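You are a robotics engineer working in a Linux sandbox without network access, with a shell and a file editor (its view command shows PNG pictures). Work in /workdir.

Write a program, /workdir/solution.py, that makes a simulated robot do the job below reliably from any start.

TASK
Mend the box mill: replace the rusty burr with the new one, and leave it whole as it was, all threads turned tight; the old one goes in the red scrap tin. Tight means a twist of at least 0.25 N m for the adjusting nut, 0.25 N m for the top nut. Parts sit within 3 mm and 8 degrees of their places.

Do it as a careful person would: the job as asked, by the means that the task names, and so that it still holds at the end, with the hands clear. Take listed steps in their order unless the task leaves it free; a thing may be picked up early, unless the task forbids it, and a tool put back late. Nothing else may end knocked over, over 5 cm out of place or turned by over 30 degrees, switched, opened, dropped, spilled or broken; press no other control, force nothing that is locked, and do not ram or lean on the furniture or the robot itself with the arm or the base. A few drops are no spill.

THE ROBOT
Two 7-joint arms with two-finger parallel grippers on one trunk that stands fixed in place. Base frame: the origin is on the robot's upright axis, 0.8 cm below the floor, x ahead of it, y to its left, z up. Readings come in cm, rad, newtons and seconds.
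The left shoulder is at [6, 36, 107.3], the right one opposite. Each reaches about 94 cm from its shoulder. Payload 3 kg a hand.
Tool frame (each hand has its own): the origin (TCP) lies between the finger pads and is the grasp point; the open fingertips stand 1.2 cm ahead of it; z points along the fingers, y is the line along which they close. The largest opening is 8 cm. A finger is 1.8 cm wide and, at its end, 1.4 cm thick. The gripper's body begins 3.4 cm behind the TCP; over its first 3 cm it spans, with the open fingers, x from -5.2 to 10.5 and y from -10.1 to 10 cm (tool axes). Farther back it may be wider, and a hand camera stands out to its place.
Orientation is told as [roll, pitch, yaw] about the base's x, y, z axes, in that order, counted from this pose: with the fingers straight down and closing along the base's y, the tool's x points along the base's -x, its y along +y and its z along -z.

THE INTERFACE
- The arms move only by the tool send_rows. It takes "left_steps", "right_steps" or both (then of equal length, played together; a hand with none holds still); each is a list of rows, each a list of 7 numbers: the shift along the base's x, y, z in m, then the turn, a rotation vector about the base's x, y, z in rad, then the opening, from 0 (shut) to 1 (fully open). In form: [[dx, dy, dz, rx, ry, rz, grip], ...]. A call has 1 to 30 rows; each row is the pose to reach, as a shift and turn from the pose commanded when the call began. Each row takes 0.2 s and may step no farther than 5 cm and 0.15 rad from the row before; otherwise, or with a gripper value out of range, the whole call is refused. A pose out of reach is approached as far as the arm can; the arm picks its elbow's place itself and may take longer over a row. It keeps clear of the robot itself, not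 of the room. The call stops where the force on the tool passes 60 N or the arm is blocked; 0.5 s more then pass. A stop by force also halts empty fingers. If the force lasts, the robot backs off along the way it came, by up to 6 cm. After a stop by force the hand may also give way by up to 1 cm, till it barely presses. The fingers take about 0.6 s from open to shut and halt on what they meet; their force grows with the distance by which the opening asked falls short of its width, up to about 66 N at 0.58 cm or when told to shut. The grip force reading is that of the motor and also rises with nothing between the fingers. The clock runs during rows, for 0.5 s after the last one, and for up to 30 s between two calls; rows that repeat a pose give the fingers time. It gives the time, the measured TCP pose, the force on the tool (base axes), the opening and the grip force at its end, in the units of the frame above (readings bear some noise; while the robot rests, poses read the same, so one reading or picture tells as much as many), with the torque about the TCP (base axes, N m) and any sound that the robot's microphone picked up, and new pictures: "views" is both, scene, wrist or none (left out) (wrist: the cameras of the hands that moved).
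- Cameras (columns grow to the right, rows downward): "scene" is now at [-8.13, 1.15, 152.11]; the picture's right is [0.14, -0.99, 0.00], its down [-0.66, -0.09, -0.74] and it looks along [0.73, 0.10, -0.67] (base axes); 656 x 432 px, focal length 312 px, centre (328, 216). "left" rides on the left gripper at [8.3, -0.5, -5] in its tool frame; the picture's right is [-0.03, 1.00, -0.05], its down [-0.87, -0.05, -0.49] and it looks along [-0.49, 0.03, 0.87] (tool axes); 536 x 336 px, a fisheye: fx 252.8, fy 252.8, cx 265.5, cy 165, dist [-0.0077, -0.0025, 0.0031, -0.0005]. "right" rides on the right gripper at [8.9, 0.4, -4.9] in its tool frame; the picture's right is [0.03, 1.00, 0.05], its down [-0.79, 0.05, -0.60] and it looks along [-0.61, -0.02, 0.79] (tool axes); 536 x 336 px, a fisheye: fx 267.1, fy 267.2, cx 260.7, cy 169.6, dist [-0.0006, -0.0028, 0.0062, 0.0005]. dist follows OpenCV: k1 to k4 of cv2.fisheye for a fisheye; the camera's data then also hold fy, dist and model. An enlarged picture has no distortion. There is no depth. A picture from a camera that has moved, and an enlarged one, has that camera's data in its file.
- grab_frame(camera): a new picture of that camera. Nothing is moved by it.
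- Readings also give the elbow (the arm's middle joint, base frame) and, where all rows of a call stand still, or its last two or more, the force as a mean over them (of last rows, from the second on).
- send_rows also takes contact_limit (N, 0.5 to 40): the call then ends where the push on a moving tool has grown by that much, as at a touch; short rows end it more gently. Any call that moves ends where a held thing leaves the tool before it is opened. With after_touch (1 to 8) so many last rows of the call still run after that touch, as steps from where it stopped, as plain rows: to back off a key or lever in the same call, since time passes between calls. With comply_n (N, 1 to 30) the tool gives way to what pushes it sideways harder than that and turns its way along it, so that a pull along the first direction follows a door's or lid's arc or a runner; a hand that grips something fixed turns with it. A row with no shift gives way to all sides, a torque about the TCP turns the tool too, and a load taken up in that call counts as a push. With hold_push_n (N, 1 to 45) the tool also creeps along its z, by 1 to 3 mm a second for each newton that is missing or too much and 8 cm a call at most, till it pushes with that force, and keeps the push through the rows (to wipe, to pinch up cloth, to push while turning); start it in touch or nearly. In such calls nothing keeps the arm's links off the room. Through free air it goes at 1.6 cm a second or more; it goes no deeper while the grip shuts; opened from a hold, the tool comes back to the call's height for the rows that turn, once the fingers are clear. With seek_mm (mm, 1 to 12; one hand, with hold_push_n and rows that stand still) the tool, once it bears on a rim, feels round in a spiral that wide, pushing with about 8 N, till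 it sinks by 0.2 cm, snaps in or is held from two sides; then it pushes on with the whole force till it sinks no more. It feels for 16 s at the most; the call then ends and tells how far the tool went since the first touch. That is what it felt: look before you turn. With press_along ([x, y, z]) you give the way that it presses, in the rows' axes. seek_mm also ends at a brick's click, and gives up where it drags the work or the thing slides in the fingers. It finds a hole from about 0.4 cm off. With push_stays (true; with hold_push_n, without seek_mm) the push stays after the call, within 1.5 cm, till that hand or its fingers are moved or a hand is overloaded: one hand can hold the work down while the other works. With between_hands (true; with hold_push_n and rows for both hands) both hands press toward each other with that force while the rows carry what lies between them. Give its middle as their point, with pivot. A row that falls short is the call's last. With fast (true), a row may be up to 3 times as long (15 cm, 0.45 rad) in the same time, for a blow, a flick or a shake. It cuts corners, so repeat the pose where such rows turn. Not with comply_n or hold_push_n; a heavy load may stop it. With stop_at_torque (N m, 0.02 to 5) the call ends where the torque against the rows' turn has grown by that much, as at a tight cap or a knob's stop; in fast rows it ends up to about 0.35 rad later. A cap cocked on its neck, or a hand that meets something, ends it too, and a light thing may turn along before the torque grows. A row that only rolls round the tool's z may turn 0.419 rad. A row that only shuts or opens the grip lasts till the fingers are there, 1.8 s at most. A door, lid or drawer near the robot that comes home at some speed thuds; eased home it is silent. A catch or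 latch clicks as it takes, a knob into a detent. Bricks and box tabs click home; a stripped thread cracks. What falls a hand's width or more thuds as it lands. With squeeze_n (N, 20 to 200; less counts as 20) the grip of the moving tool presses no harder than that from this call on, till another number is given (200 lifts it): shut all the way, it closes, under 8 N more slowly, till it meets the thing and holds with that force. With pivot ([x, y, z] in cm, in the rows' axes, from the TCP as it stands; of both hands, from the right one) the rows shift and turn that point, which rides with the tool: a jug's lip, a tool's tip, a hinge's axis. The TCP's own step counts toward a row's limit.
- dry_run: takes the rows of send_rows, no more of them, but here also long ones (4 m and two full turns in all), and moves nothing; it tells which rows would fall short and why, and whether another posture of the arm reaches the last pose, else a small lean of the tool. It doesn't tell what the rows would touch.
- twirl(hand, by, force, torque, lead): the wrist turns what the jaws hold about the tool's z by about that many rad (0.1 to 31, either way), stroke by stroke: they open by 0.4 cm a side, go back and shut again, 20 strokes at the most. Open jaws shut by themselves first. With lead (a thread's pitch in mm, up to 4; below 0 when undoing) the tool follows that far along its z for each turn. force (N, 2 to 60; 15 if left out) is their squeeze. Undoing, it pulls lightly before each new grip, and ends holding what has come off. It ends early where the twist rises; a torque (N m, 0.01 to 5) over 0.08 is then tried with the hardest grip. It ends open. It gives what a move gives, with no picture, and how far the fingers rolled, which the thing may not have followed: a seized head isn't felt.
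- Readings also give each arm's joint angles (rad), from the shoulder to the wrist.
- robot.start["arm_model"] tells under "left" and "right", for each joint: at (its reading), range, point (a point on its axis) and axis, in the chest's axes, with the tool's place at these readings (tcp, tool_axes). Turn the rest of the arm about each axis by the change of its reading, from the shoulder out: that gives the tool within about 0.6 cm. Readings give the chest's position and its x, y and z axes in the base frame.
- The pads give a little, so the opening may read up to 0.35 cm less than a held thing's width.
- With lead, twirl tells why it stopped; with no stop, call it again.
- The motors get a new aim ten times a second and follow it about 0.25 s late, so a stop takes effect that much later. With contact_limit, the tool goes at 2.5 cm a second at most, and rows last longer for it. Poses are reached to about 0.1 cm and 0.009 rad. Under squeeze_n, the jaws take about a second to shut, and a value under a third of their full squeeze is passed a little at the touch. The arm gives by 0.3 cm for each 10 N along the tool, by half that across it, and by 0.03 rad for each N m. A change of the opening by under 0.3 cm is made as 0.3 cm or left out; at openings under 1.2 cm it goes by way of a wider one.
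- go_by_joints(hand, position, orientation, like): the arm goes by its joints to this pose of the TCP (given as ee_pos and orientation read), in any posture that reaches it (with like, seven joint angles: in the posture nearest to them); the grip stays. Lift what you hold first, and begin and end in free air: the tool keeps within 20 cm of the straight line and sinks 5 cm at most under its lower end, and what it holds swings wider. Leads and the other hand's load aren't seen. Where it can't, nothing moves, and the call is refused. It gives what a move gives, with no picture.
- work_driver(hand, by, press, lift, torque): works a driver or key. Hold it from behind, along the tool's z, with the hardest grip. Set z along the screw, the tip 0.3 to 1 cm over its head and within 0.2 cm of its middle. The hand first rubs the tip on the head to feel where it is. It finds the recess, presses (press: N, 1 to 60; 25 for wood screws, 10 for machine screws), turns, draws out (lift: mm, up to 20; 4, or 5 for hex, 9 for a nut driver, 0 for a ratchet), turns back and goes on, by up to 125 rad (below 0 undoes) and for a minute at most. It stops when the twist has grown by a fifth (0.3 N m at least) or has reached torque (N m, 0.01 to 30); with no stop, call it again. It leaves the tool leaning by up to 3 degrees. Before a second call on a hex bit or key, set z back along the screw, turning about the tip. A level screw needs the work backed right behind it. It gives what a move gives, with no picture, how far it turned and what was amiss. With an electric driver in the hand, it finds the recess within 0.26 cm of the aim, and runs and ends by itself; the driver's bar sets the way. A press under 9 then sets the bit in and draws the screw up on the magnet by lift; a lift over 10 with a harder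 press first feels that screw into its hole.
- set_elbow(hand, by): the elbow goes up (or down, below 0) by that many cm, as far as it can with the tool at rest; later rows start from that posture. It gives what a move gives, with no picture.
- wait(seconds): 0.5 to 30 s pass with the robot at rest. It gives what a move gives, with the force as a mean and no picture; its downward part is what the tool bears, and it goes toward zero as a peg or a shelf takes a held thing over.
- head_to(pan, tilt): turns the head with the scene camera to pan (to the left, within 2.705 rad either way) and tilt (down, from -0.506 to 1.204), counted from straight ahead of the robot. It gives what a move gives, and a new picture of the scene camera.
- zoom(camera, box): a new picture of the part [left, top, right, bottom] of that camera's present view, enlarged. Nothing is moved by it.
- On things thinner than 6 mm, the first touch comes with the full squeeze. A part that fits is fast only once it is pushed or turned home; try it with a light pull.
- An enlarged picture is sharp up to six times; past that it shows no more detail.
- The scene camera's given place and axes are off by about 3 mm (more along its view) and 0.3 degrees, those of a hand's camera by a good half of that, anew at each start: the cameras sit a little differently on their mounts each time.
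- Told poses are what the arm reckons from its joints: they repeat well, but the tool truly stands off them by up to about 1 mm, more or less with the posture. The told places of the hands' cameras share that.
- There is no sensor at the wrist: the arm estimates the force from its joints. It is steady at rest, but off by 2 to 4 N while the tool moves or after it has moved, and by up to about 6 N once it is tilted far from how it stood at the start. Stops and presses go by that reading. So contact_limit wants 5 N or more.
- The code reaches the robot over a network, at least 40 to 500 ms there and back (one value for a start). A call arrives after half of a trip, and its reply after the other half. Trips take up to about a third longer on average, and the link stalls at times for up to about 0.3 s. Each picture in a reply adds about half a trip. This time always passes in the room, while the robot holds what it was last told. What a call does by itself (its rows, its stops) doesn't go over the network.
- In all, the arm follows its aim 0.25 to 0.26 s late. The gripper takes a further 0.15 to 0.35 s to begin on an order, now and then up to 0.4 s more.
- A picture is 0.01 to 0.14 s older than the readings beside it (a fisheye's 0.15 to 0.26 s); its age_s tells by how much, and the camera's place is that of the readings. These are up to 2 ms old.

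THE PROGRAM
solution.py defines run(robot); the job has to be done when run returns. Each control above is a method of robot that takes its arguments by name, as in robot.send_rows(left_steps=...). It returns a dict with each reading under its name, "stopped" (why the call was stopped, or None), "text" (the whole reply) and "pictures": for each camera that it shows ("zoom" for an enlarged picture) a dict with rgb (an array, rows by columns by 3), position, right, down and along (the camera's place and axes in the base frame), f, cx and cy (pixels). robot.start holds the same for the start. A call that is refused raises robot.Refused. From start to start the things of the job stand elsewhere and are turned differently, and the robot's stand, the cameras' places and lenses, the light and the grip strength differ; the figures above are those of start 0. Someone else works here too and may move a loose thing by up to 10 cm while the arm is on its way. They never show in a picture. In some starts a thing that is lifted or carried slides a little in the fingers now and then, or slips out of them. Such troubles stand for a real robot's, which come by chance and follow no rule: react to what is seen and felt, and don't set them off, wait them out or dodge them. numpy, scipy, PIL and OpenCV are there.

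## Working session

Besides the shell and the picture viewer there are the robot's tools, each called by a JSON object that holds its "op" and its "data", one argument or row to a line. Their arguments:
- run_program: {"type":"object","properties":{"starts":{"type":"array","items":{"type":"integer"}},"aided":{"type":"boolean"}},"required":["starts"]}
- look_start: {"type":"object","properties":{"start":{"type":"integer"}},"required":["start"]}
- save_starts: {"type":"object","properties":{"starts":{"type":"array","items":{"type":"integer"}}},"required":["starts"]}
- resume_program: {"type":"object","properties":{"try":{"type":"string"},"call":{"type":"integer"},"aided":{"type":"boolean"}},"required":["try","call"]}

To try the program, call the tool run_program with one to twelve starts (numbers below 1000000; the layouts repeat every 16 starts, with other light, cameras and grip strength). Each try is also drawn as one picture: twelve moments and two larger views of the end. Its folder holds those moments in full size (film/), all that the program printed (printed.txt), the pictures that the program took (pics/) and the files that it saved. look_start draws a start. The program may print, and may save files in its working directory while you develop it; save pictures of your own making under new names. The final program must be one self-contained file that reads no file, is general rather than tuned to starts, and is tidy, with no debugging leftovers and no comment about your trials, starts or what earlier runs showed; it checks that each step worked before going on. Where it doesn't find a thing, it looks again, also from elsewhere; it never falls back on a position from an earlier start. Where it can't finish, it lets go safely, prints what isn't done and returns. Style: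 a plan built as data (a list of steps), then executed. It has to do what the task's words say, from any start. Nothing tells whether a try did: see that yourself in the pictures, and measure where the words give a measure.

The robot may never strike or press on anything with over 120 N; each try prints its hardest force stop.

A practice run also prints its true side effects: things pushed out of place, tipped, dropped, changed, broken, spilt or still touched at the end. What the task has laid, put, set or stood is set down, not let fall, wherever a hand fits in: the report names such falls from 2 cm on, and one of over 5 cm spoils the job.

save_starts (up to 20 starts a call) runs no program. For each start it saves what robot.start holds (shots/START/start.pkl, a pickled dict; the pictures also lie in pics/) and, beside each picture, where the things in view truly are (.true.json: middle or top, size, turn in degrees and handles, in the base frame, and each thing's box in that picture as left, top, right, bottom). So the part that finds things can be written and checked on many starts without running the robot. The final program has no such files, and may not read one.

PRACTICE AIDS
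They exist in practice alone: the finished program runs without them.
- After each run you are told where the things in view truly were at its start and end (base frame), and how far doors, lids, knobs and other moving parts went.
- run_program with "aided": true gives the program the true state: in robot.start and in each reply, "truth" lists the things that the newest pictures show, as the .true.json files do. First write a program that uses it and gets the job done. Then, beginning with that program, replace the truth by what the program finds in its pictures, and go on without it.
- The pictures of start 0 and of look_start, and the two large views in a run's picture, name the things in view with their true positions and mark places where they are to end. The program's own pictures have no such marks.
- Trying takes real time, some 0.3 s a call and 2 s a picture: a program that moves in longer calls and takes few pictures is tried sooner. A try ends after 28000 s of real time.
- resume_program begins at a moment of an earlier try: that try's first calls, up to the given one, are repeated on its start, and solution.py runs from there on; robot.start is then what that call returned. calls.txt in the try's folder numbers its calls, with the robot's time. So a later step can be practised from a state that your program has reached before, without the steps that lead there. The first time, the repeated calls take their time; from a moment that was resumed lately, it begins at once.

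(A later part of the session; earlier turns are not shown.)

```bash
cd /workdir && cat dev/src/60_job.py dev/src/70_plan.py dev/src/90_dev.py
```

```text
# ---------------------------------------------------------------- the work

STROKE = 5.2
RUNNING_GRIP = 140
FINAL_TORQUE, LEAST_TORQUE = 0.55, 0.35


class Job(Bench):
    """The steps of the repair. Each may be called again after trouble, and goes on from there."""

    def grasp(self, part, pose, yaw, lean):
        """The stance that holds a part, with the hand turned to a yaw."""
        tilt = 0.0 if part.round else float(pose.axes[:, 2] @ heading(yaw))
        point = pose.out(part.grip) + GRIP_HEIGHT * pose.axes[:, 2]
        return self.arm.wound(stance(point, yaw, lean + tilt))

    def gape(self, part):
        return part.width * self.mill.scale + (1.3 if part.place == "mill" else 2.2)

    def best_grasp(self, part, pose, obstacles):
        """The easiest way to take a part: its ease, yaw and lean, and whether it suits the mill."""
        turns = np.arange(0, 2 * np.pi, np.pi / 16 if part.round else np.pi)
        leans = [part.lean] if part.place == "mill" else [part.lean, 0.0, 0.35, 0.9]
        ways = []
        for turn in turns:
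            for lean in leans:
                hand = self.grasp(part, pose, pose.yaw + turn, lean)
                ease = self.arm.ease(hand, self.gape(part), obstacles)
                suits = lean == part.lean and (part.shape is not HANDLE or turn == 0)
                merit = (min(ease, 2.0) + 3 * (suits and ease > 0.7)
                         - 0.1 * abs(hand[3] - self.arm.aim[3]) - 0.6 * lean)
                ways.append((merit, ease, turn, lean, suits))
        return max(ways)[1:]

    def holding(self, part, origin, yaw):
        """The stance, at a yaw of the hand, in which the held part stands upright at a point."""
        up = FINGERS_DOWN @ part.pose.axes[:, 2]
        hand = stance(origin, yaw, -np.arctan2(up[0], up[2]))
        return self.arm.wound(stance(origin - tool_frame(hand).axes @ part.pose.origin, *hand[3:]))

    def shut_on(self, part):
        """Shut the fingers on a part, and note how it sits in them."""
        if abs(self.arm.jaws(0) - part.width * self.mill.scale) > 0.35:
            self.arm.jaws(self.gape(part) + 1)
            raise Trouble(f"the fingers did not close on the {part.name}")
        self.note_held(part)

    def note_held(self, part):
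        part.place, part.pose = "hand", part.pose.seen_from(self.arm.frame)
        part.pose.origin[1] = 0.0

    def check_held(self, part):
        if self.arm.read("width") < 0.5 * part.width:
            part.place, part.pose = "unknown", self.pose_of(part)
            raise Trouble(f"the {part.name} slipped out of the fingers")

    def let_go(self, part, place):
        """Open the fingers round a part that stands on something, and rise clear of it."""
        self.check_held(part)
        part.pose, part.place = self.pose_of(part), place
        self.arm.jaws(self.gape(part))
        self.arm.go(raised(self.arm.aim, 6 if place != "mill" else self.travel_height - self.arm.aim[2]))

    def spot_among(self, part, obstacles, margin):
        """A bare place on the board and a yaw, where a part can be laid and later taken again."""
        low = obstacles[obstacles[:, 2] < self.board.middle[2] + 5, :2]
        nearest, bare = cKDTree(low), colour_map(self.overview, self.board, "board")
        footprint = np.vstack(part.shape.solids)[::4] * [1, 1, 0]
        spots = []
        for point in self.board.grid(1.5):
            behind = (point - self.board.middle) @ heading(self.board.yaw)
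            if nearest.query(point[:2])[0] < margin + 2:
                continue
            for wrist in np.arange(-3.1, 1.71, 0.6 if part.round else 0.3):
                yaw = self.arm.yaw_for(point, wrist)
                pose = Pose(point, posed(yaw), self.mill.scale)
                inset = self.board.inset(pose.out(footprint)).min()
                if inset > 1.5:
                    spots.append((0.1 * span(point - self.mill.origin) + 0.25 * max(0.0, behind)
                                  + 0.15 * abs(yaw - self.arm.aim[3]) + 0.4 * max(0.0, 6 - inset), pose))
        for _, pose in sorted(spots, key=lambda item: item[0]):
            foot, hand = pose.out(footprint), self.grasp(part, pose, pose.yaw, part.lean)
            if (self.arm.spare_reach(hand) > margin
                    and nearest.query(foot[:, :2])[0].min() > margin + 1
                    and sample(bare, project(self.overview, foot)).mean() > 0.7
                    and self.arm.ease(hand, self.gape(part), obstacles) > margin):
                return pose
        return None

    def free_spot(self, part):
        """A place for a part; if it can be, one that leaves room for the long parts still to come."""
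        for margin, waiting in ((1.4, ["bridge", "handle"]), (0.6, ["bridge", "handle"]), (0.6, [])):
            obstacles = self.obstacles(part)
            for other in [self.parts[name] for name in waiting if self.parts[name].place == "mill"] + [part]:
                pose = self.spot_among(other, obstacles, margin)
                if pose is None:
                    break
                if other is part:
                    return pose
                fingers = pose.out(other.grip + np.outer([-2.5, 2.5], Y_AXIS))
                obstacles = np.vstack([obstacles, posts(other.shape, pose), fingers])
        raise Trouble(f"there is no room on the board for the {part.name}")

    def set_down(self, part, origin, yaw, place):
        """Lower the held part until it stands at a point, and let go of it."""
        self.travel(raised(self.holding(part, origin, yaw), 2))
        self.check_held(part)
        short = self.arm.feel(raised(self.holding(part, origin, yaw), -0.8))
        log("set down " + part.name, None, short - 0.8) #DEV
        if short > 1.8:
            raise Trouble(f"the {part.name} came down on something")
        self.let_go(part, place)

    def lay_aside(self, part):
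        spot = self.free_spot(part)
        turn = 0.0 if part.round else wrap(self.arm.aim[3] - self.pose_of(part).yaw)
        self.set_down(part, spot.origin, spot.yaw + turn, "board")

    def pick_up(self, part):
        """Take a part from the board. Tells whether it is held in a way that suits the mill."""
        arm = self.arm
        for _ in range(4):
            if part.place == "unknown":
                self.search(part)
            ease, turn, lean, suits = self.best_grasp(part, part.pose, self.obstacles(part))
            log("grasp " + part.name, None, ease, turn, lean, suits) #DEV
            if ease < -0.8:
                raise Trouble(f"the hand cannot get at the {part.name}")
            planned = self.grasp(part, part.pose, part.pose.yaw + turn, lean)
            arm.opening = 8.0
            self.travel(raised(planned, 7))
            pose = self.fit_on_board(part, arm.look(part.pose.out(part.middle), part.radius + 2), part.pose, 1.5)
            if pose is None:
                part.place = "unknown"
                continue
            part.pose = pose
            hand = self.grasp(part, pose, pose.yaw + turn, lean)
            arm.opening = self.gape(part)
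            if arm.feel(raised(hand, 3), pace=0.5) > 0.3 or arm.feel(hand, pace=0.3) > 0.3:
                raise Trouble(f"the hand met something over the {part.name}")
            self.shut_on(part)
            arm.go(raised(arm.aim, 3))
            self.check_held(part)
            return suits
        raise Trouble(f"the {part.name} does not stay where it was seen")

    def over_mill(self, yaw, lean):
        hover = stance(at_height(self.mill.origin, self.travel_height), yaw, lean)
        self.travel(self.arm.within_reach(self.arm.wound(hover)))
        return self.sight_mill()

    def mill_yaw(self, part):
        """The hand's yaw for working on a part in the mill."""
        if part.round:
            return self.arm.yaw_for(self.mill.origin, -3.0 if part.lean else np.mean(WRIST_RANGE))
        yaws = [self.mill.yaw + self.crank] if part.shape is HANDLE else [self.mill.yaw, self.mill.yaw + np.pi]
        middle = self.arm.yaw_for(self.mill.origin, np.mean(WRIST_RANGE))
        half = np.ptp(WRIST_RANGE) / 2
        return middle + np.clip(min((wrap(yaw - middle) for yaw in yaws), key=abs), -half, half)

    def nut_stance(self, part, foot, end):
        """The stance on a nut whose foot is at that height, at one end (1 or -1) of a stroke."""
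        return stance(at_height(self.mill.origin, foot + GRIP_HEIGHT), self.mill_yaw(part) + end * STROKE / 2)

    def regrip_nut(self, part, foot, end, squeeze):
        width = self.arm.regrip(self.nut_stance(part, foot, end), self.gape(part), squeeze)
        if abs(width - part.width * self.mill.scale) > 0.35:
            raise Trouble(f"the fingers did not close on the {part.name}")

    def unscrew(self, part):
        """Turn a nut off its thread, and end holding it just over the thread."""
        arm = self.arm
        foot = self.on_axis(part.seat).origin[2]
        free = foot + THREAD_LENGTH * self.mill.scale
        arm.opening = 8.0
        pic = self.over_mill(self.nut_stance(part, foot, -1)[3], 0.0)
        self.fit_on_mill(part, pic, self.on_axis(part.seat)) #DEV
        arm.opening = self.gape(part) + 0.7
        arm.go(stance(at_height(self.mill.origin, arm.aim[2]), arm.aim[3]))
        if arm.feel(self.nut_stance(part, foot, -1), pace=0.4) > 0.3:
            raise Trouble(f"the hand met something over the {part.name}")
        unloaded = arm.read("wrist_force")[2]
        for stroke in range(13):
            self.regrip_nut(part, foot, -1, 200 if stroke == 0 or stroke >= 7 else RUNNING_GRIP / part.width)
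            foot = min(foot + THREAD_PITCH * STROKE / (2 * np.pi), free)
            arm.play(line(arm.aim, self.nut_stance(part, foot, 1), 1, 0.4))
            if stroke >= 7:
                turned = arm.aim
                arm.play(line(turned, raised(turned, 0.5), 0.15, 0.1))
                log("pull " + part.name, None, unloaded, arm.read("wrist_force")[2]) #DEV
                if arm.read("wrist_force")[2] > unloaded - 5:
                    part.pose = self.on_axis(part.seat + THREAD_LENGTH + 0.5 / self.mill.scale)
                    return self.note_held(part)
                arm.play(line(arm.aim, turned, 0.15, 0.1))
        raise Trouble(f"the {part.name} does not come off its thread")

    def grip_in_mill(self, part):
        """Shut the fingers on a loose part that sits on the spindle."""
        arm = self.arm
        arm.opening = 8.0
        pic = self.over_mill(self.mill_yaw(part), part.lean)
        if part.shape is HANDLE:
            part.pose = self.sight_handle(pic)
        else:
            self.fit_on_mill(part, pic, self.on_axis(part.seat)) #DEV
            part.pose = Pose(self.on_axis(part.seat).origin, posed(self.mill_yaw(part)), self.mill.scale)
        hands = [self.grasp(part, part.pose, part.pose.yaw + turn, part.lean) for turn in (0, np.pi)]
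        hand = hands[part.shape is HANDLE and bool(arm.ease(hands[0], 0, np.empty((0, 3))) < 0.5)]
        arm.opening = self.gape(part)
        arm.go(arm.within_reach(raised(hand, self.travel_height - hand[2])))
        if arm.feel(hand, pace=0.4) > 0.3:
            raise Trouble(f"the hand met something over the {part.name}")
        self.shut_on(part)

    def sight_handle(self, pic):
        handle, fits = self.parts["handle"], []
        for droop in (0.0, 0.12):
            guess = Pose(self.on_axis(handle.seat + droop).origin, posed(0, droop), self.mill.scale)
            yaw = best_yaw(HANDLE, guess, [pic], handle.pose.yaw + np.arange(-0.8, 0.81, 0.03), self.screens(handle))
            guess.axes = posed(yaw, droop)
            fits.append(self.fit_on_mill(handle, pic, guess))
        fit = max(fits, key=lambda item: item.support)
        if fit.support < 0.25:
            raise Trouble("the handle is not to be seen on the mill")
        return fit.pose

    def take_off(self, part):
        """Lift a part off the spindle, unless it is off already, and end holding it."""
        arm = self.arm
        if part.place == "mill":
            (self.unscrew if part.threaded else self.grip_in_mill)(part)
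            rise = self.on_axis(SPINDLE_TOP).origin[2] + 1 - self.pose_of(part).origin[2]
            gripped = arm.aim
            short = arm.feel(raised(gripped, rise), limit=8, pace=0.4)
            self.check_held(part)
            if short > 0.5 or not self.mill_stands():
                arm.feel(gripped)
                self.let_go(part, "mill")
                raise Trouble(f"the {part.name} sticks on the spindle")
            self.sight_in_hand(part) #DEV
        elif part.place != "hand":
            self.pick_up(part)

    def thread_on(self, part):
        """Lower the held part over the spindle until it rests, and let go of it."""
        arm = self.arm
        rest = part.seat + THREAD_LENGTH * part.threaded

        def at(height, extra):
            return self.holding(part, self.mill.out(height * UP) + extra * UP, self.mill_yaw(part))

        self.over_mill(*at(SPINDLE_TOP, 0)[3:])
        for attempt in range(3):
            arm.feel(at(SPINDLE_TOP, 1.2), pace=0.5)
            self.check_held(part)
            self.sight_in_hand(part)
            arm.go(at(SPINDLE_TOP, 0.6))
            short = arm.feel(at(SPINDLE_TOP, -0.7), pace=0.15)
            log("entry " + part.name, None, short) #DEV
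            if short > 0.48 and attempt:
                arm.play([arm.aim] * 2, hold_push_n=6, seek_mm=4, press_along=[0, 0, -1])
                arm.aim = arm.measured
                short = arm.aim[2] - at(SPINDLE_TOP, -0.7)[2]
            if short <= 0.48:
                sink = arm.aim[2] - at(rest, 0)[2]
                if sink > 1.5:
                    arm.feel(raised(arm.aim, 1 - sink), limit=9, pace=0.4)
                short = arm.feel(raised(arm.aim, at(rest, -0.4)[2] - arm.aim[2]), pace=0.15)
                log("rest " + part.name, None, short - 0.4) #DEV
                self.check_held(part)
                if short < (1.1 if part.shape is BURR else 0.75):
                    return self.let_go(part, "mill")
            arm.feel(raised(arm.aim, at(SPINDLE_TOP, 1.2)[2] - arm.aim[2]), limit=9, pace=0.4)
            self.sight_mill()
        raise Trouble(f"the {part.name} does not go down the spindle")

    def turn_tight(self, part, foot):
        """Turn a nut on in small steps, bearing down on the mill. Gives the twist it ends with."""
        arm = self.arm
        self.regrip_nut(part, foot + 0.15, 0, 200)
        arm.play(line(arm.aim, raised(arm.aim, -0.3), 0.15, 0.1))
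        slack, twists = arm.read("wrist_torque")[2], []
        for step in range(14):
            arm.play(line(arm.aim, arm.aim - [0, 0, 0, 0.025, 0], 1, 0.015))
            twists.append(arm.read("wrist_torque")[2] - slack)
            recent = np.mean(twists[-3:])
            if twists[-1] > 1.5 * FINAL_TORQUE or step > 1 and recent > FINAL_TORQUE or step > 4 and recent < 0.15:
                break
        log("twists " + part.name, None, slack, twists) #DEV
        return max(recent, twists[-1] - 0.2)

    # Steps of the plan.

    def find_spares(self):
        self.search(self.parts["new burr"])
        self.search_tin()

    def touch_board(self):
        """Feel the board's height with the fingertips; it settles the mill's size, too."""
        arm, spot = self.arm, self.free_spot(self.parts["top nut"])
        hand = arm.wound(stance(spot.origin + FINGERTIP * UP, spot.yaw))
        arm.opening = 2.0
        self.travel(raised(hand, 1.5))
        if not 0.3 < arm.feel(raised(hand, -1.2), pace=0.15) < 2.1:
            raise Trouble("the board is not felt where it was seen")
        level = arm.measured[2] - FINGERTIP
        arm.go(raised(arm.aim, 3))
        self.move_mill(Pose(at_height(self.mill.origin, level), self.mill.axes, self.mill.scale))
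        self.fit_survey(0.004)

    def note_crank(self):
        """Note which way the handle points, so that it can be put back the same way."""
        self.arm.opening = 8.0
        self.crank = wrap(self.parts["handle"].pose.yaw - self.mill.yaw)
        pic = self.over_mill(self.mill_yaw(self.parts["handle"]), 0.0)
        self.crank = wrap(self.sight_handle(pic).yaw - self.mill.yaw)

    def bring_near(self):
        """If the mill stands too far for the upright hand, carry it a little nearer by its top nut."""
        arm, nut = self.arm, self.parts["top nut"]
        lack = 2 - arm.spare_reach(stance(self.mill.out(17 * UP), 0))
        if lack < 0:
            return
        yaw = arm.yaw_for(self.mill.origin, -3.1)
        arm.opening = 6.0
        self.over_mill(yaw, 0.4)
        hand = self.grasp(nut, self.on_axis(nut.seat + 0.2), yaw, 0.4)
        self.travel(hand)
        if abs(arm.jaws(0) - nut.width * self.mill.scale) > 0.35:
            raise Trouble("the fingers did not close on the top nut")
        shift = (lack + 1.5) * heading(yaw)
        arm.play(line(hand, raised(hand, 1), 0.2, 1) + line(raised(hand, 1), hand + stance(shift + UP, 0), 0.4, 1))
        arm.play(line(arm.aim, hand + stance(shift, 0), 0.15, 1))
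        arm.jaws(6)
        self.move_mill(self.mill.moved([*shift, 0, 0, 0, 0]))
        self.over_mill(yaw, 0.4)
        if arm.spare_reach(stance(self.mill.out(17 * UP), 0)) < 2:
            raise Trouble("the mill still stands too far away")

    def remove(self, name):
        part = self.parts[name]
        if part.place != "board":
            self.take_off(part)
            self.lay_aside(part)

    def scrap(self, name):
        part = self.parts[name]
        self.take_off(part)
        self.search_tin()
        floor = self.tin.origin + TIN_FLOOR * UP
        obstacles = self.obstacles(part)
        obstacles = obstacles[obstacles[:, 2] > floor[2] + TIN_TOP]
        yaws = [self.arm.yaw_for(floor, wrist) for wrist in np.arange(-3.0, 1.6, 0.2)]
        yaw = max(yaws, key=lambda yaw: min(2.5, self.arm.ease(self.holding(part, floor, yaw), 4, obstacles)))
        self.set_down(part, floor, yaw, "tin")
        self.search_tin()
        log("tin", None, self.tin.origin, part.pose.origin) #DEV
        if np.abs(self.tin.into(part.pose.origin)[:2]).max() > TIN_HALF - 1.5:
            part.place = "unknown"
            raise Trouble(f"the {name} stands beside the tin")

    def put_on(self, name):
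        part = self.parts[name]
        if part.place == "hand":
            self.lay_aside(part)
        if not self.pick_up(part):
            self.lay_aside(part)
            if not self.pick_up(part):
                raise Trouble(f"the {name} cannot be taken in the right way")
        self.thread_on(part)
        self.arm.jaws(8) #DEV
        self.fit_on_mill(part, self.sight_mill(), part.pose) #DEV

    def tighten(self, name):
        """Run a nut down its thread and turn it tight."""
        arm, part = self.arm, self.parts[name]
        seat = self.on_axis(part.seat).origin[2]
        foot = seat + max(0.0, THREAD_LENGTH * self.mill.scale - THREAD_PITCH * part.run_on / (2 * np.pi))
        arm.opening = self.gape(part) + 0.7
        self.over_mill(self.mill_yaw(part), 0.0)
        self.travel(self.nut_stance(part, foot, 0))
        twist = 0.0
        for stroke in range(14):
            self.regrip_nut(part, foot, 1, RUNNING_GRIP / part.width)
            begin, end = arm.aim, self.nut_stance(part, max(foot - 0.1 - 0.1 * (stroke == 0), seat), -1)
            turn, torque = (0.4, 0.5) if part.run_on < 4 * 2 * np.pi else (0.125, 0.3)
            ran_through = arm.play(line(begin, end, 1, turn), stop_at_torque=torque)
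            part.run_on += begin[3] - arm.aim[3]
            foot = seat + max(0.0, THREAD_LENGTH * self.mill.scale - THREAD_PITCH * part.run_on / (2 * np.pi))
            if not ran_through or part.run_on > 7 * 2 * np.pi:
                log("run on " + part.name, None, part.run_on / (2 * np.pi), self.mill.scale) #DEV
                twist = self.turn_tight(part, foot)
                if twist > 0.2:
                    break
        arm.jaws(self.gape(part))
        arm.go(raised(arm.aim, self.travel_height - arm.aim[2]))
        arm.jaws(8)
        fit = self.fit_on_mill(part, self.sight_mill(), self.on_axis(part.seat))
        part.pose = self.on_axis(part.seat)
        if twist < LEAST_TORQUE:
            raise Trouble(f"the {name} is not tight")

    def aim_handle(self):
        """Swing the loose handle round the spindle until it points as it did at first."""
        handle = self.parts["handle"]
        for _ in range(3):
            self.arm.opening = 8.0
            handle.pose = self.sight_handle(self.over_mill(self.mill_yaw(handle), 0.0))
            if abs(wrap(self.mill.yaw + self.crank - handle.pose.yaw)) < 0.05:
                return
            self.grip_in_mill(handle)
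            turn, hand = wrap(self.mill.yaw + self.crank - self.pose_of(handle).yaw), self.arm.aim
            self.arm.play([stance(self.mill.origin + posed(angle) @ (hand[:3] - self.mill.origin),
                                  hand[3] + angle, hand[4]) for angle in np.linspace(0, turn, 10)])
            self.let_go(handle, "mill")
        raise Trouble("the handle does not point as it did")

    def stand_clear(self):
        self.arm.withdraw()

    def recover(self):
        """After trouble: note what has left the fingers, let go of the mill, and rise."""
        if self.arm is None:
            return
        held = [part for part in self.parts.values() if part.place == "hand"]
        if held and self.arm.read("width") < 0.5 * held[0].width:
            held[0].place, held[0].pose = "unknown", self.pose_of(held[0])
        elif not held and self.arm.opening == 0:
            self.arm.jaws(min(8.0, self.arm.read("width") + 1.5))
        self.arm.feel(raised(self.arm.aim, max(0.0, self.travel_height - self.arm.aim[2])), 12, 0.5)


# ---------------------------------------------------------------- the plan

PLAN = [
    ("find and measure the mill", Job.find_mill),
    ("find the new burr and the scrap tin", Job.find_spares),
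    ("feel the height of the board", Job.touch_board),
    ("bring the mill within reach", Job.bring_near),
    ("note how the handle points", Job.note_crank),
    ("take off the top nut", Job.remove, "top nut"),
    ("take off the handle", Job.remove, "handle"),
    ("take off the adjusting nut", Job.remove, "adjusting nut"),
    ("take off the bridge", Job.remove, "bridge"),
    ("put the rusty burr in the scrap tin", Job.scrap, "rusty burr"),
    ("put in the new burr", Job.put_on, "new burr"),
    ("put on the bridge", Job.put_on, "bridge"),
    ("put on the adjusting nut", Job.put_on, "adjusting nut"),
    ("tighten the adjusting nut", Job.tighten, "adjusting nut"),
    ("put on the handle", Job.put_on, "handle"),
    ("point the handle as it was", Job.aim_handle),
    ("put on the top nut", Job.put_on, "top nut"),
    ("tighten the top nut", Job.tighten, "top nut"),
    ("take the hand away", Job.stand_clear),
]
ATTEMPTS = 3


def carry_out(job, title, action, *arguments):
    """Do one step, trying again after trouble. Tells whether it got done."""
    for _ in range(ATTEMPTS):
        try:
            log("== " + title) #DEV
            action(job, *arguments)
            return True
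        except (Trouble, job.robot.Refused) as trouble:
            print(f"{title}: {trouble}")
            log(f"TROUBLE {trouble} / {title}") #DEV
            job.recover()
    return False


def run(robot):
    job = Job(robot)
    DEV["job"] = job #DEV
    for index, step in enumerate(PLAN):
        if not carry_out(job, *step):
            print("Not done:", "; ".join(title for title, *_ in PLAN[index:]))
            return
    print("The mill is mended.")

# ---- development logging
import pickle, time, traceback
DEV = {"truth": {}, "events": [], "zooms": 0, "t": 0.0, "lines": [], "calls": 0}
NAMES = {"handle": "box mill handle", "bridge": "mill bridge", "mill": "wooden box mill", "tin": "red scrap tin"}
np.set_printoptions(precision=2, suppress=True, linewidth=220)


def fmt(v):
    if isinstance(v, (bool, np.bool_, str)) or v is None: return str(v)
    return str(np.round(np.asarray(v, float), 2))


def log(tag, fit=None, *extra):
    job = DEV.get("job"); text = f"[{DEV['calls']} t{DEV['t']:.0f} z{DEV['zooms']}] {tag}"
    name = next((n for n in ("top nut", "handle", "adjusting nut", "bridge", "rusty burr", "new burr", "tin", "mill") if tag.endswith(n)), None)
    t = DEV["truth"].get(NAMES.get(name, name))
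    if fit is not None:
        p = fit.pose
        mid = job.parts[name].middle if name in job.parts else np.array([0, -0.42, 7.8])
        text += f" sup {fit.support:.2f} yaw {np.degrees(p.yaw):.1f} tilt {np.degrees(np.arccos(min(1, p.axes[2, 2]))):.1f}"
        if t: text += f" err {fmt(p.out(mid) - t['centre'])} true yaw {t['yaw']} tilt {t['tilt']}"
        else: text += f" at {fmt(p.origin)}"
    elif t and not tag.startswith("=="): text += f" true {t['centre']} {t['foot_top_z']} tilt {t['tilt']}"
    text += " | " + " ".join(fmt(v) for v in extra)
    DEV["lines"].append(text)
    if job and job.arm and job.mill:
        pk = lambda p: p and (p.origin.copy(), p.axes.copy(), p.scale)
        DEV["events"].append(dict(tag=tag, zoom=DEV["zooms"], call=DEV["calls"], truth=dict(DEV["truth"]), fit=fit and pk(fit.pose), mill=pk(job.mill),
            parts={n: (p.place, pk(p.pose)) for n, p in job.parts.items()}, tin=pk(job.tin), board=(job.board.middle, job.board.yaw, job.board.half),
            arm=job.arm.name, aim=job.arm.aim.copy(), error=job.arm.camera_error.copy(),
            reply={k: v for k, v in job.arm.reply.items() if k not in ("pictures", "truth", "arm_model")}))


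class Spy:
    def __init__(self, robot):
        self.robot, self.start, self.Refused = robot, robot.start, robot.Refused
        self.note(robot.start)

    def note(self, reply):
        for t in reply.get("truth") or []:
            if "centre" in t and "size" in t: DEV["truth"][t["name"]] = t

    def __getattr__(self, name):
        def call(**k):
            reply = getattr(self.robot, name)(**k); self.note(reply); DEV["calls"] += 1
            DEV["zooms"] += name == "zoom"; DEV["t"] = reply.get("t", DEV["t"])
            if name == "send_rows":
                h = "left" if "left_steps" in k else "right"; rows = k[h + "_steps"]; r = lambda key: reply[h + "_" + key]
                arm = [a for a in DEV["job"].arms if a.name == h][0]
                goal = arm.aim[:3] + np.array(rows[-1][:3]) * 100
                extra = [l for l in reply["text"].split("\n") if not l.startswith(("left", "right", "chest", "head pan", "t:"))]
                DEV["lines"].append(f"    {DEV['calls']} t{reply['t']:.1f} n{len(rows)} p{r('ee_pos')} d{fmt(np.array(r('ee_pos')) - goal)} o{r('orientation')} F{r('wrist_force')} Tz{r('wrist_torque')[2]} w{r('width')} q7 {r('joint angles')[6]} e{np.round(r('elbow')).astype(int)} "
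                    + str({a: b for a, b in k.items() if not a.endswith('steps')}) + (" STOP " if reply["stopped"] else " ") + " ".join(extra)[:260])
            return reply
        return call


plain_run = run


def run(robot):
    began, cpu = time.time(), time.process_time()
    try:
        plain_run(Spy(robot))
    except Exception:
        print(traceback.format_exc()[-900:])
    print(f"t {DEV['t']:.0f} calls {DEV['calls']} zooms {DEV['zooms']} real {time.time() - began:.0f} cpu {time.process_time() - cpu:.0f}")
    open("log.txt", "w").write("\n".join(DEV["lines"]) + "\n")
    pickle.dump(DEV["events"], open("events.pkl", "wb"))
```

```bash
cd /workdir && grep -v '^    ' runs/016_start10/log.txt | cut -c1-220; ls runs/016_start10 runs/016_start10/film; cat runs/016_start10/printed.txt
```

```text
[0 t0 z0] == find and measure the mill | 
[17 t29 z7] == find the new burr and the scrap tin | 
[19 t33 z8] on board new burr sup 0.84 yaw 0.0 tilt 0.0 err [ 0.03 -0.03 -0.14] true yaw 135.0 tilt 0 | 0.41
[21 t36 z9] == feel the height of the board | 
[27 t59 z9] == bring the mill within reach | 
[27 t59 z9] == note how the handle points | 
[29 t62 z10] mill sup 0.74 yaw -57.3 tilt 0.0 err [-0.01 -0.08  0.03] true yaw -57.0 tilt 0 | 0.89
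[29 t62 z10] on mill handle sup 0.67 yaw -56.9 tilt 3.3 err [-0.05 -0.07 -0.07] true yaw -57.0 tilt 4 | 
[29 t62 z10] on mill handle sup 0.69 yaw -56.9 tilt 3.6 err [-0.05 -0.07 -0.07] true yaw -57.0 tilt 4 | 
[29 t62 z10] == take off the top nut | 
[31 t68 z11] mill sup 0.63 yaw -58.0 tilt 0.0 err [-0.03 -0.04  0.03] true yaw -57.0 tilt 0 | 0.75
[31 t68 z11] on mill top nut sup 0.48 yaw -58.0 tilt 0.0 err [-0.07 -0.03 -0.05] true yaw -41.0 tilt 0 | 
[50 t144 z11] pull top nut true [58.4, 44.2, 94.2] [93.1, 95.2] tilt 0 | 1.9 1.2
[52 t145 z12] stands | 0.87
[53 t145 z13] in hand top nut sup 0.89 yaw -58.0 tilt 0.0 err [ 0.04  0.01 -0.05] true yaw -177.0 tilt 0 | [0.02 0.   0.14] -0.0 stayed 0.36 [-0. -0. -0.]
[58 t166 z13] set down top nut true [52.1, 57.1, 78.7] [77.6, 79.7] tilt 0 | -0.03
[60 t169 z13] == take off the handle | 
[62 t172 z14] mill sup 0.76 yaw -57.4 tilt 0.0 err [-0.02 -0.09  0.03] true yaw -57.0 tilt 0 | 0.87
[62 t172 z14] on mill handle sup 0.55 yaw -56.2 tilt 6.4 err [ 0.03 -0.13 -0.09] true yaw -56.0 tilt 8 | 
[62 t172 z14] on mill handle sup 0.60 yaw -56.2 tilt 7.1 err [ 0.03 -0.14 -0.11] true yaw -56.0 tilt 8 | 
[67 t184 z15] stands | 0.82
[68 t184 z16] in hand handle sup 0.64 yaw -56.2 tilt 9.7 err [ 0.04 -0.17 -0.37] true yaw -56.0 tilt 7 | [-0.01 -0.01  0.12] 0.05 stayed 0.52 [-0.  0. -0.]
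[73 t202 z16] set down handle true [67.6, 26.0, 79.8] [77.6, 81.9] tilt 2 | -0.26
[75 t205 z16] == take off the adjusting nut | 
[77 t211 z17] mill sup 0.63 yaw -58.1 tilt 0.0 err [-0.04 -0.06  0.03] true yaw -57.0 tilt 0 | 0.84
[77 t211 z17] on mill adjusting nut sup 0.59 yaw -58.1 tilt 0.0 err [ 0.02 -0.02 -0.07] true yaw -57.0 tilt 0 | 
[96 t290 z17] pull adjusting nut true [58.3, 44.2, 91.4] [90.9, 91.9] tilt 0 | 1.5 1.3
[98 t292 z18] stands | 0.85
[99 t292 z19] in hand adjusting nut sup 1.00 yaw -58.1 tilt 0.4 err [-0.    0.03 -0.05] true yaw 167.0 tilt 0 | [-0.06 -0.01  0.14] 0.01 stayed 0.5 [0.   0.   0.01]
[104 t312 z19] set down adjusting nut true [63.6, 19.8, 78.1] [77.6, 78.6] tilt 0 | -0.06
[106 t315 z19] == take off the bridge | 
[108 t318 z20] mill sup 0.72 yaw -57.4 tilt 0.0 err [ 0.05 -0.    0.03] true yaw -57.0 tilt 0 | 0.83
[108 t318 z20] on mill bridge sup 0.64 yaw -57.1 tilt 0.1 err [ 0.01 -0.07 -0.1 ] true yaw -57.0 tilt 0 | 
[113 t331 z21] stands | 0.85
[114 t331 z22] in hand bridge sup 0.61 yaw -57.5 tilt 0.1 err [-0.05 -0.06 -0.03] true yaw -57.0 tilt 0 | [ 0.01 -0.03 -0.02] 0.0 stayed 0.64 [ 0.   -0.01  0.  ]
[119 t348 z22] set down bridge true [57.4, 25.8, 78.0] [77.6, 78.5] tilt 0 | -0.06
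[121 t351 z22] == put the rusty burr in the scrap tin | 
[123 t356 z23] mill sup 0.78 yaw -56.8 tilt 0.0 err [0.05 0.03 0.03] true yaw -57.0 tilt 0 | 0.83
[123 t356 z23] on mill rusty burr sup 0.00 yaw -56.8 tilt 0.0 err [ 0.01 -0.04 -0.06] true yaw -57.0 tilt 0 | 
[128 t371 z24] stands | 0.84
[129 t371 z25] in hand rusty burr sup 0.85 yaw -163.0 tilt 0.1 err [-0.07 -0.06 -0.1 ] true yaw -52.0 tilt 0 | [-0.06 -0.04 -0.06] 0.0 stayed 0.59 [-0.  0. -0.]
[136 t390 z26] set down rusty burr true [67.3, 8.8, 79.6] [78.0, 81.3] tilt 0 | -0.05
[140 t396 z27] tin true [67.1, 8.8, 78.4] [77.6, 79.2] tilt 0 | [67.11  8.77 77.61] [67.21  8.76 77.95]
[140 t396 z27] == put in the new burr | 
[140 t396 z27] grasp new burr true [61.3, 32.7, 79.3] [77.6, 80.9] tilt 0 | 0.96 4.91 0.68 True
[143 t406 z28] on board new burr sup 0.81 yaw 0.0 tilt 0.0 err [-0.   -0.   -0.06] true yaw 135.0 tilt 0 | 0.49
[148 t416 z28] TROUBLE the part slipped out of the fingers / put in the new burr true [61.6, 32.7, 79.3] [77.6, 80.9] tilt 0 | 
[149 t418 z28] == put in the new burr | 
[154 t428 z29] TROUBLE the left arm did not get where it was sent / put in the new burr true [61.6, 32.7, 79.3] [77.6, 80.9] tilt 0 | 
[156 t431 z29] == put in the new burr | 
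[161 t438 z30] TROUBLE the left arm did not get where it was sent / put in the new burr true [61.6, 32.7, 79.3] [77.6, 80.9] tilt 0 | 
runs/016_start10:
calls.txt
events.pkl
film
film.png
log.txt
pics
printed.txt
solution.py

runs/016_start10/film:
00_0s.png
01_16s.png
02_36s.png
03_62s.png
04_86s.png
05_113s.png
06_153s.png
07_182s.png
08_239s.png
09_305s.png
10_364s.png
11_439s.png
put in the new burr: the part slipped out of the fingers
put in the new burr: the left arm did not get where it was sent
put in the new burr: the left arm did not get where it was sent
Not done: put in the new burr; put on the bridge; put on the adjusting nut; tighten the adjusting nut; put on the handle; point the handle as it was; put on the top nut; tighten the top nut; take the hand away
t 439 calls 162 zooms 30 real 991 cpu 17
```

```bash
cd /workdir && cat dev/calls.py dev/ev.py dev/sub.py dev/data.py; for s in 1 3 4 6 8 11 13; do echo "-- $s"; grep -E 'twists|run on|TROUBLE' runs/016_start$s/log.txt | sed -e 's/ true \[[^|]*//' | cut -c1-200; done
```

```text
import sys,re
run,a,b=sys.argv[1],int(sys.argv[2]),int(sys.argv[3]); short=len(sys.argv)>4
for l in open(f'/workdir/runs/{run}/log.txt'):
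    if l.startswith('    '):
        n=int(l.split()[0])
        if a<=n<=b:
            if short:
                print(f"{n}:{re.search(r'o\[.*?,.*?, (.*?)\]',l)[1]},T{re.search(r'Tz(\S+)',l)[1]}{'!' if 'STOP' in l else ''}{'G' if 'squeeze' in l else ''}",end=' ')
            else: print(re.sub(r'  *',' ',l.strip()).replace(', ',',').replace("'",'').replace('stopped in ','')[:200])
    elif not short:
        n=int(l[1:].split()[0])
        if a<=n<=b: print(l.strip()[:170])
import sys,os,time; sys.path.insert(0,'/workdir/dev')
from data import *
for f in sorted(glob.glob('/workdir/dev/src/*.py')): exec(open(f).read())
np.set_printoptions(precision=2,suppress=True,linewidth=200)
class R: pass
def events(run):
    files=sorted(glob.glob(f'/workdir/runs/{run}/pics/*zoom.png'),key=lambda f:int(f.split('/')[-1].split('_')[0]))
    E=pickle.load(open(f'/workdir/runs/{run}/events.pkl','rb'))
    for e in E: e['file']=files[e['zoom']-1] if e['zoom']<=len(files) else None; e['run']=run
    return E
_S=start(0)
def rebuild(e):
    r=R(); r.start=_S; j=Job(r); P=lambda p:p and Pose(p[0].copy(),p[1].copy(),p[2])
    j.mill=P(e['mill']); j.tin=P(e['tin']); j.board=Board(*e['board']); j.arm=j.arms[e['arm']=='right']; j.crank=0
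    j.arm.reply=e['reply']; j.arm.aim=e['aim']; j.arm.camera_error=e['error']
    for n,(pl,p) in e['parts'].items(): j.parts[n].place=pl; j.parts[n].pose=P(p)
    p=corrected(pic(e['file']),e['error']); j.arm.look=lambda *a:p
    return j,p
def true(e,n): return e['truth'].get(NAMES.get(n,n))
def partname(e): return next((n for n in ("top nut", "handle", "adjusting nut", "bridge", "rusty burr", "new burr") if e['tag'].endswith(n)),None)
def show(e,gain=1.5):
    j,p=rebuild(e); n=partname(e)
    return draw(globals(),p,[(j.parts[n].shape if n else BODY,Pose(*e['fit']))] if e['fit'] else [],[j.arm.fingers()],gain)
def edit(path,*pairs):
    path='/workdir/dev/src/'+path; s=open(path).read()
    for a,b in zip(pairs[::2],pairs[1::2]):
        if isinstance(a,tuple):
            i=s.index(a[0]); k=s.index(a[1],i+1); s=s[:i]+b+s[k:]
        else:
            assert s.count(a)==1,(s.count(a),a); s=s.replace(a,b)
    open(path,'w').write(s)
import json,glob,pickle,numpy as np,cv2
def pic(f):
    d=json.load(open(f[:-4]+'.json')); d={k:(np.array(v) if isinstance(v,list) else v) for k,v in d.items()}
    d['rgb']=cv2.imread(f)[:,:,::-1].copy(); return d
def zooms(run): return [pic(f) for f in sorted(glob.glob(f'/workdir/runs/{run}/pics/*zoom.png'),key=lambda f:int(f.split('/')[-1].split('_')[0]))]
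def truth(s):
    th={}
    for c in ('scene','right','left'):
        for t in json.load(open(f'/workdir/shots/{s}/pics/000_{c}.true.json'))['things']:
            if 'centre' in t and 'size' in t: th[t['name']]=t
    return th
def start(s): return pickle.load(open(f'/workdir/shots/{s}/start.pkl','rb'))
def sheet(ims,cols,w,out='/workdir/pics/m.png',labels=None):
    ims=[cv2.resize(np.ascontiguousarray(i),None,fx=w/max(i.shape[:2]),fy=w/max(i.shape[:2]),interpolation=cv2.INTER_AREA) for i in ims]
    h=max(i.shape[0] for i in ims); M=np.zeros((h*((len(ims)+cols-1)//cols),w*cols,3),np.uint8)
    for k,i in enumerate(ims):
        if i.ndim==2: i=np.dstack([i]*3)
        i=np.ascontiguousarray(i.clip(0,255).astype(np.uint8))
        if labels: cv2.putText(i,str(labels[k]),(2,12),0,.42,(0,255,255),1)
        M[k//cols*h:k//cols*h+i.shape[0],k%cols*w:k%cols*w+i.shape[1]]=i[:,:w]
    cv2.imwrite(out,M[:,:,::-1])
def draw(G,pic,items,screens=(),gain=1.4):
    im=(pic['rgb']*gain).clip(0,255).astype(np.uint8).copy()
    for sh,po in items:
        p,_=G['outline'](sh,po,pic,screens)
        for u,v in G['project'](pic,po.out(p)): cv2.circle(im,(int(round((u-.5)*8)),int(round((v-.5)*8))),6,(0,255,0),-1,cv2.LINE_AA,3)
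    return im
-- 1
[221 t580 z40] run on adjusting nut| 5.33 1.03
[227 t587 z40] twists adjusting nut| -0.09 [0.48 0.52 0.58 0.62]
[301 t762 z53] run on top nut| 5.34 1.03
[309 t772 z53] twists top nut| 0.0 [0.08 0.08 0.12 0.13 0.1  0.15]
[311 t777 z53] run on top nut| 5.36 1.03
[316 t785 z53] twists top nut| -0.03 [0.61 0.59 0.71]
-- 3
[259 t794 z43] run on adjusting nut| 6.81 1.03
[270 t812 z43] twists adjusting nut| -0.13 [0.34 0.39 0.53 0.44 0.34 0.46 0.57 0.58 0.58]
[357 t1059 z58] run on top nut| 6.84 1.03
[373 t1082 z58] twists top nut| -0.1 [0.2  0.29 0.28 0.24 0.2  0.26 0.31 0.35 0.18 0.19 0.29 0.1  0.14 0.19]
[375 t1088 z58] run on top nut| 6.86 1.03
[391 t1112 z58] twists top nut| 0.1 [0.4  0.27 0.23 0.3  0.25 0.24 0.19 0.09 0.21 0.16 0.32 0.2  0.22 0.13]
[393 t1119 z58] run on top nut| 6.89 1.03
[409 t1144 z58] twists top nut| 0.1 [0.39 0.45 0.43 0.43 0.37 0.4  0.29 0.3  0.27 0.3  0.23 0.16 0.24 0.3 ]
[413 t1149 z59] TROUBLE the top nut is not tight / tighten the top nut| 
[420 t1166 z60] run on top nut| 6.93 1.03
[426 t1177 z60] twists top nut| -0.1 [0.32 0.56 0.64 0.58]
-- 4
[194 t521 z36] TROUBLE the part slipped out of the fingers / put on the adjusting nut| 
[220 t581 z40] TROUBLE the part slipped out of the fingers / put on the adjusting nut| 
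[261 t700 z47] run on adjusting nut| 4.41 0.92
[269 t711 z47] twists adjusting nut| -0.12 [-0.04 -0.04  0.18 -0.04 -0.02  0.03]
[280 t774 z47] run on adjusting nut| 7.24 0.92
[291 t788 z47] twists adjusting nut| -0.2 [0.34 0.55 0.53 0.43 0.37 0.48 0.52 0.59 0.58]
[327 t856 z54] TROUBLE the part slipped out of the fingers / put on the top nut| 
[377 t1021 z61] run on top nut| 7.27 0.92
[386 t1033 z61] twists top nut| -0.1 [-0.05  0.01  0.08  0.19  0.31  0.04  0.06]
[388 t1040 z61] run on top nut| 7.42 0.92
[401 t1058 z61] twists top nut| -0.09 [0.26 0.07 0.21 0.44 0.43 0.41 0.34 0.33 0.41 0.68 0.68]
-- 6
[223 t618 z40] run on adjusting nut| 6.43 1.03
[234 t632 z40] twists adjusting nut| -0.07 [0.42 0.31 0.28 0.5  0.38 0.36 0.53 0.56 0.68]
[297 t782 z51] run on top nut| 4.83 1.03
[305 t793 z51] twists top nut| 0.03 [-0.04 -0.06  0.01 -0.07  0.01 -0.05]
[307 t801 z51] run on top nut| 4.97 1.03
[315 t812 z51] twists top nut| 0.0 [0.12 0.1  0.08 0.11 0.   0.06]
[321 t842 z51] run on top nut| 6.4 1.03
[337 t861 z51] twists top nut| -0.25 [0.18 0.21 0.36 0.41 0.26 0.14 0.37 0.41 0.37 0.27 0.44 0.34 0.26 0.23]
[342 t868 z52] TROUBLE the top nut is not tight / tighten the top nut| 
[349 t883 z53] run on top nut| 6.43 1.03
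[360 t897 z53] twists top nut| -0.07 [0.35 0.39 0.46 0.38 0.47 0.39 0.57 0.55 0.71]
-- 8
[222 t584 z40] run on adjusting nut| 5.88 0.93
[238 t604 z40] twists adjusting nut| 0.07 [0.27 0.33 0.37 0.31 0.33 0.23 0.23 0.22 0.26 0.26 0.26 0.23 0.24 0.15]
[242 t608 z41] TROUBLE the adjusting nut is not tight / tighten the adjusting nut| 
[249 t623 z42] run on adjusting nut| 5.88 0.93
[265 t642 z42] twists adjusting nut| 0.02 [0.18 0.26 0.44 0.49 0.55 0.49 0.47 0.43 0.31 0.05 0.27 0.19 0.11 0.07]
[267 t648 z42] run on adjusting nut| 5.89 0.93
[283 t668 z42] twists adjusting nut| -0.06 [0.37 0.43 0.37 0.49 0.45 0.46 0.46 0.42 0.53 0.39 0.38 0.28 0.34 0.3 ]
[287 t673 z43] TROUBLE the adjusting nut is not tight / tighten the adjusting nut| 
[294 t688 z44] run on adjusting nut| 5.89 0.93
[310 t707 z44] twists adjusting nut| 0.02 [0.17 0.21 0.28 0.35 0.46 0.41 0.41 0.37 0.32 0.31 0.37 0.36 0.3  0.31]
[314 t711 z45] TROUBLE the adjusting nut is not tight / tighten the adjusting nut| 
-- 11
[249 t722 z41] run on adjusting nut| 6.78 1.08
[254 t731 z41] twists adjusting nut| 0.25 [0.65 0.62 0.63]
[323 t939 z52] run on top nut| 6.82 1.08
[331 t951 z52] twists top nut| 0.05 [ 0.09  0.09  0.14 -0.01  0.11 -0.01]
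[333 t957 z52] run on top nut| 6.87 1.08
[349 t978 z52] twists top nut| 0.08 [0.49 0.47 0.5  0.38 0.22 0.49 0.49 0.39 0.37 0.49 0.5  0.33 0.37 0.35]
[353 t984 z53] TROUBLE the top nut is not tight / tighten the top nut| 
[360 t999 z54] run on top nut| 6.91 1.08
[366 t1009 z54] twists top nut| 0.01 [0.3  0.55 0.67 0.73]
-- 13
[231 t607 z40] run on adjusting nut| 7.01 0.93
[244 t621 z40] twists adjusting nut| 0.07 [0.3  0.26 0.26 0.3  0.36 0.34 0.39 0.46 0.53 0.57 0.63]
[315 t811 z51] run on top nut| 7.04 0.93
[331 t827 z51] twists top nut| 0.15 [0.05 0.11 0.14 0.14 0.2  0.21 0.16 0.23 0.32 0.32 0.36 0.34 0.3  0.34]
[335 t832 z52] TROUBLE the top nut is not tight / tighten the top nut| 
[342 t845 z53] run on top nut| 7.04 0.93
[358 t863 z53] twists top nut| 0.02 [0.2  0.23 0.35 0.39 0.46 0.47 0.47 0.51 0.43 0.47 0.45 0.55 0.54 0.61]
```

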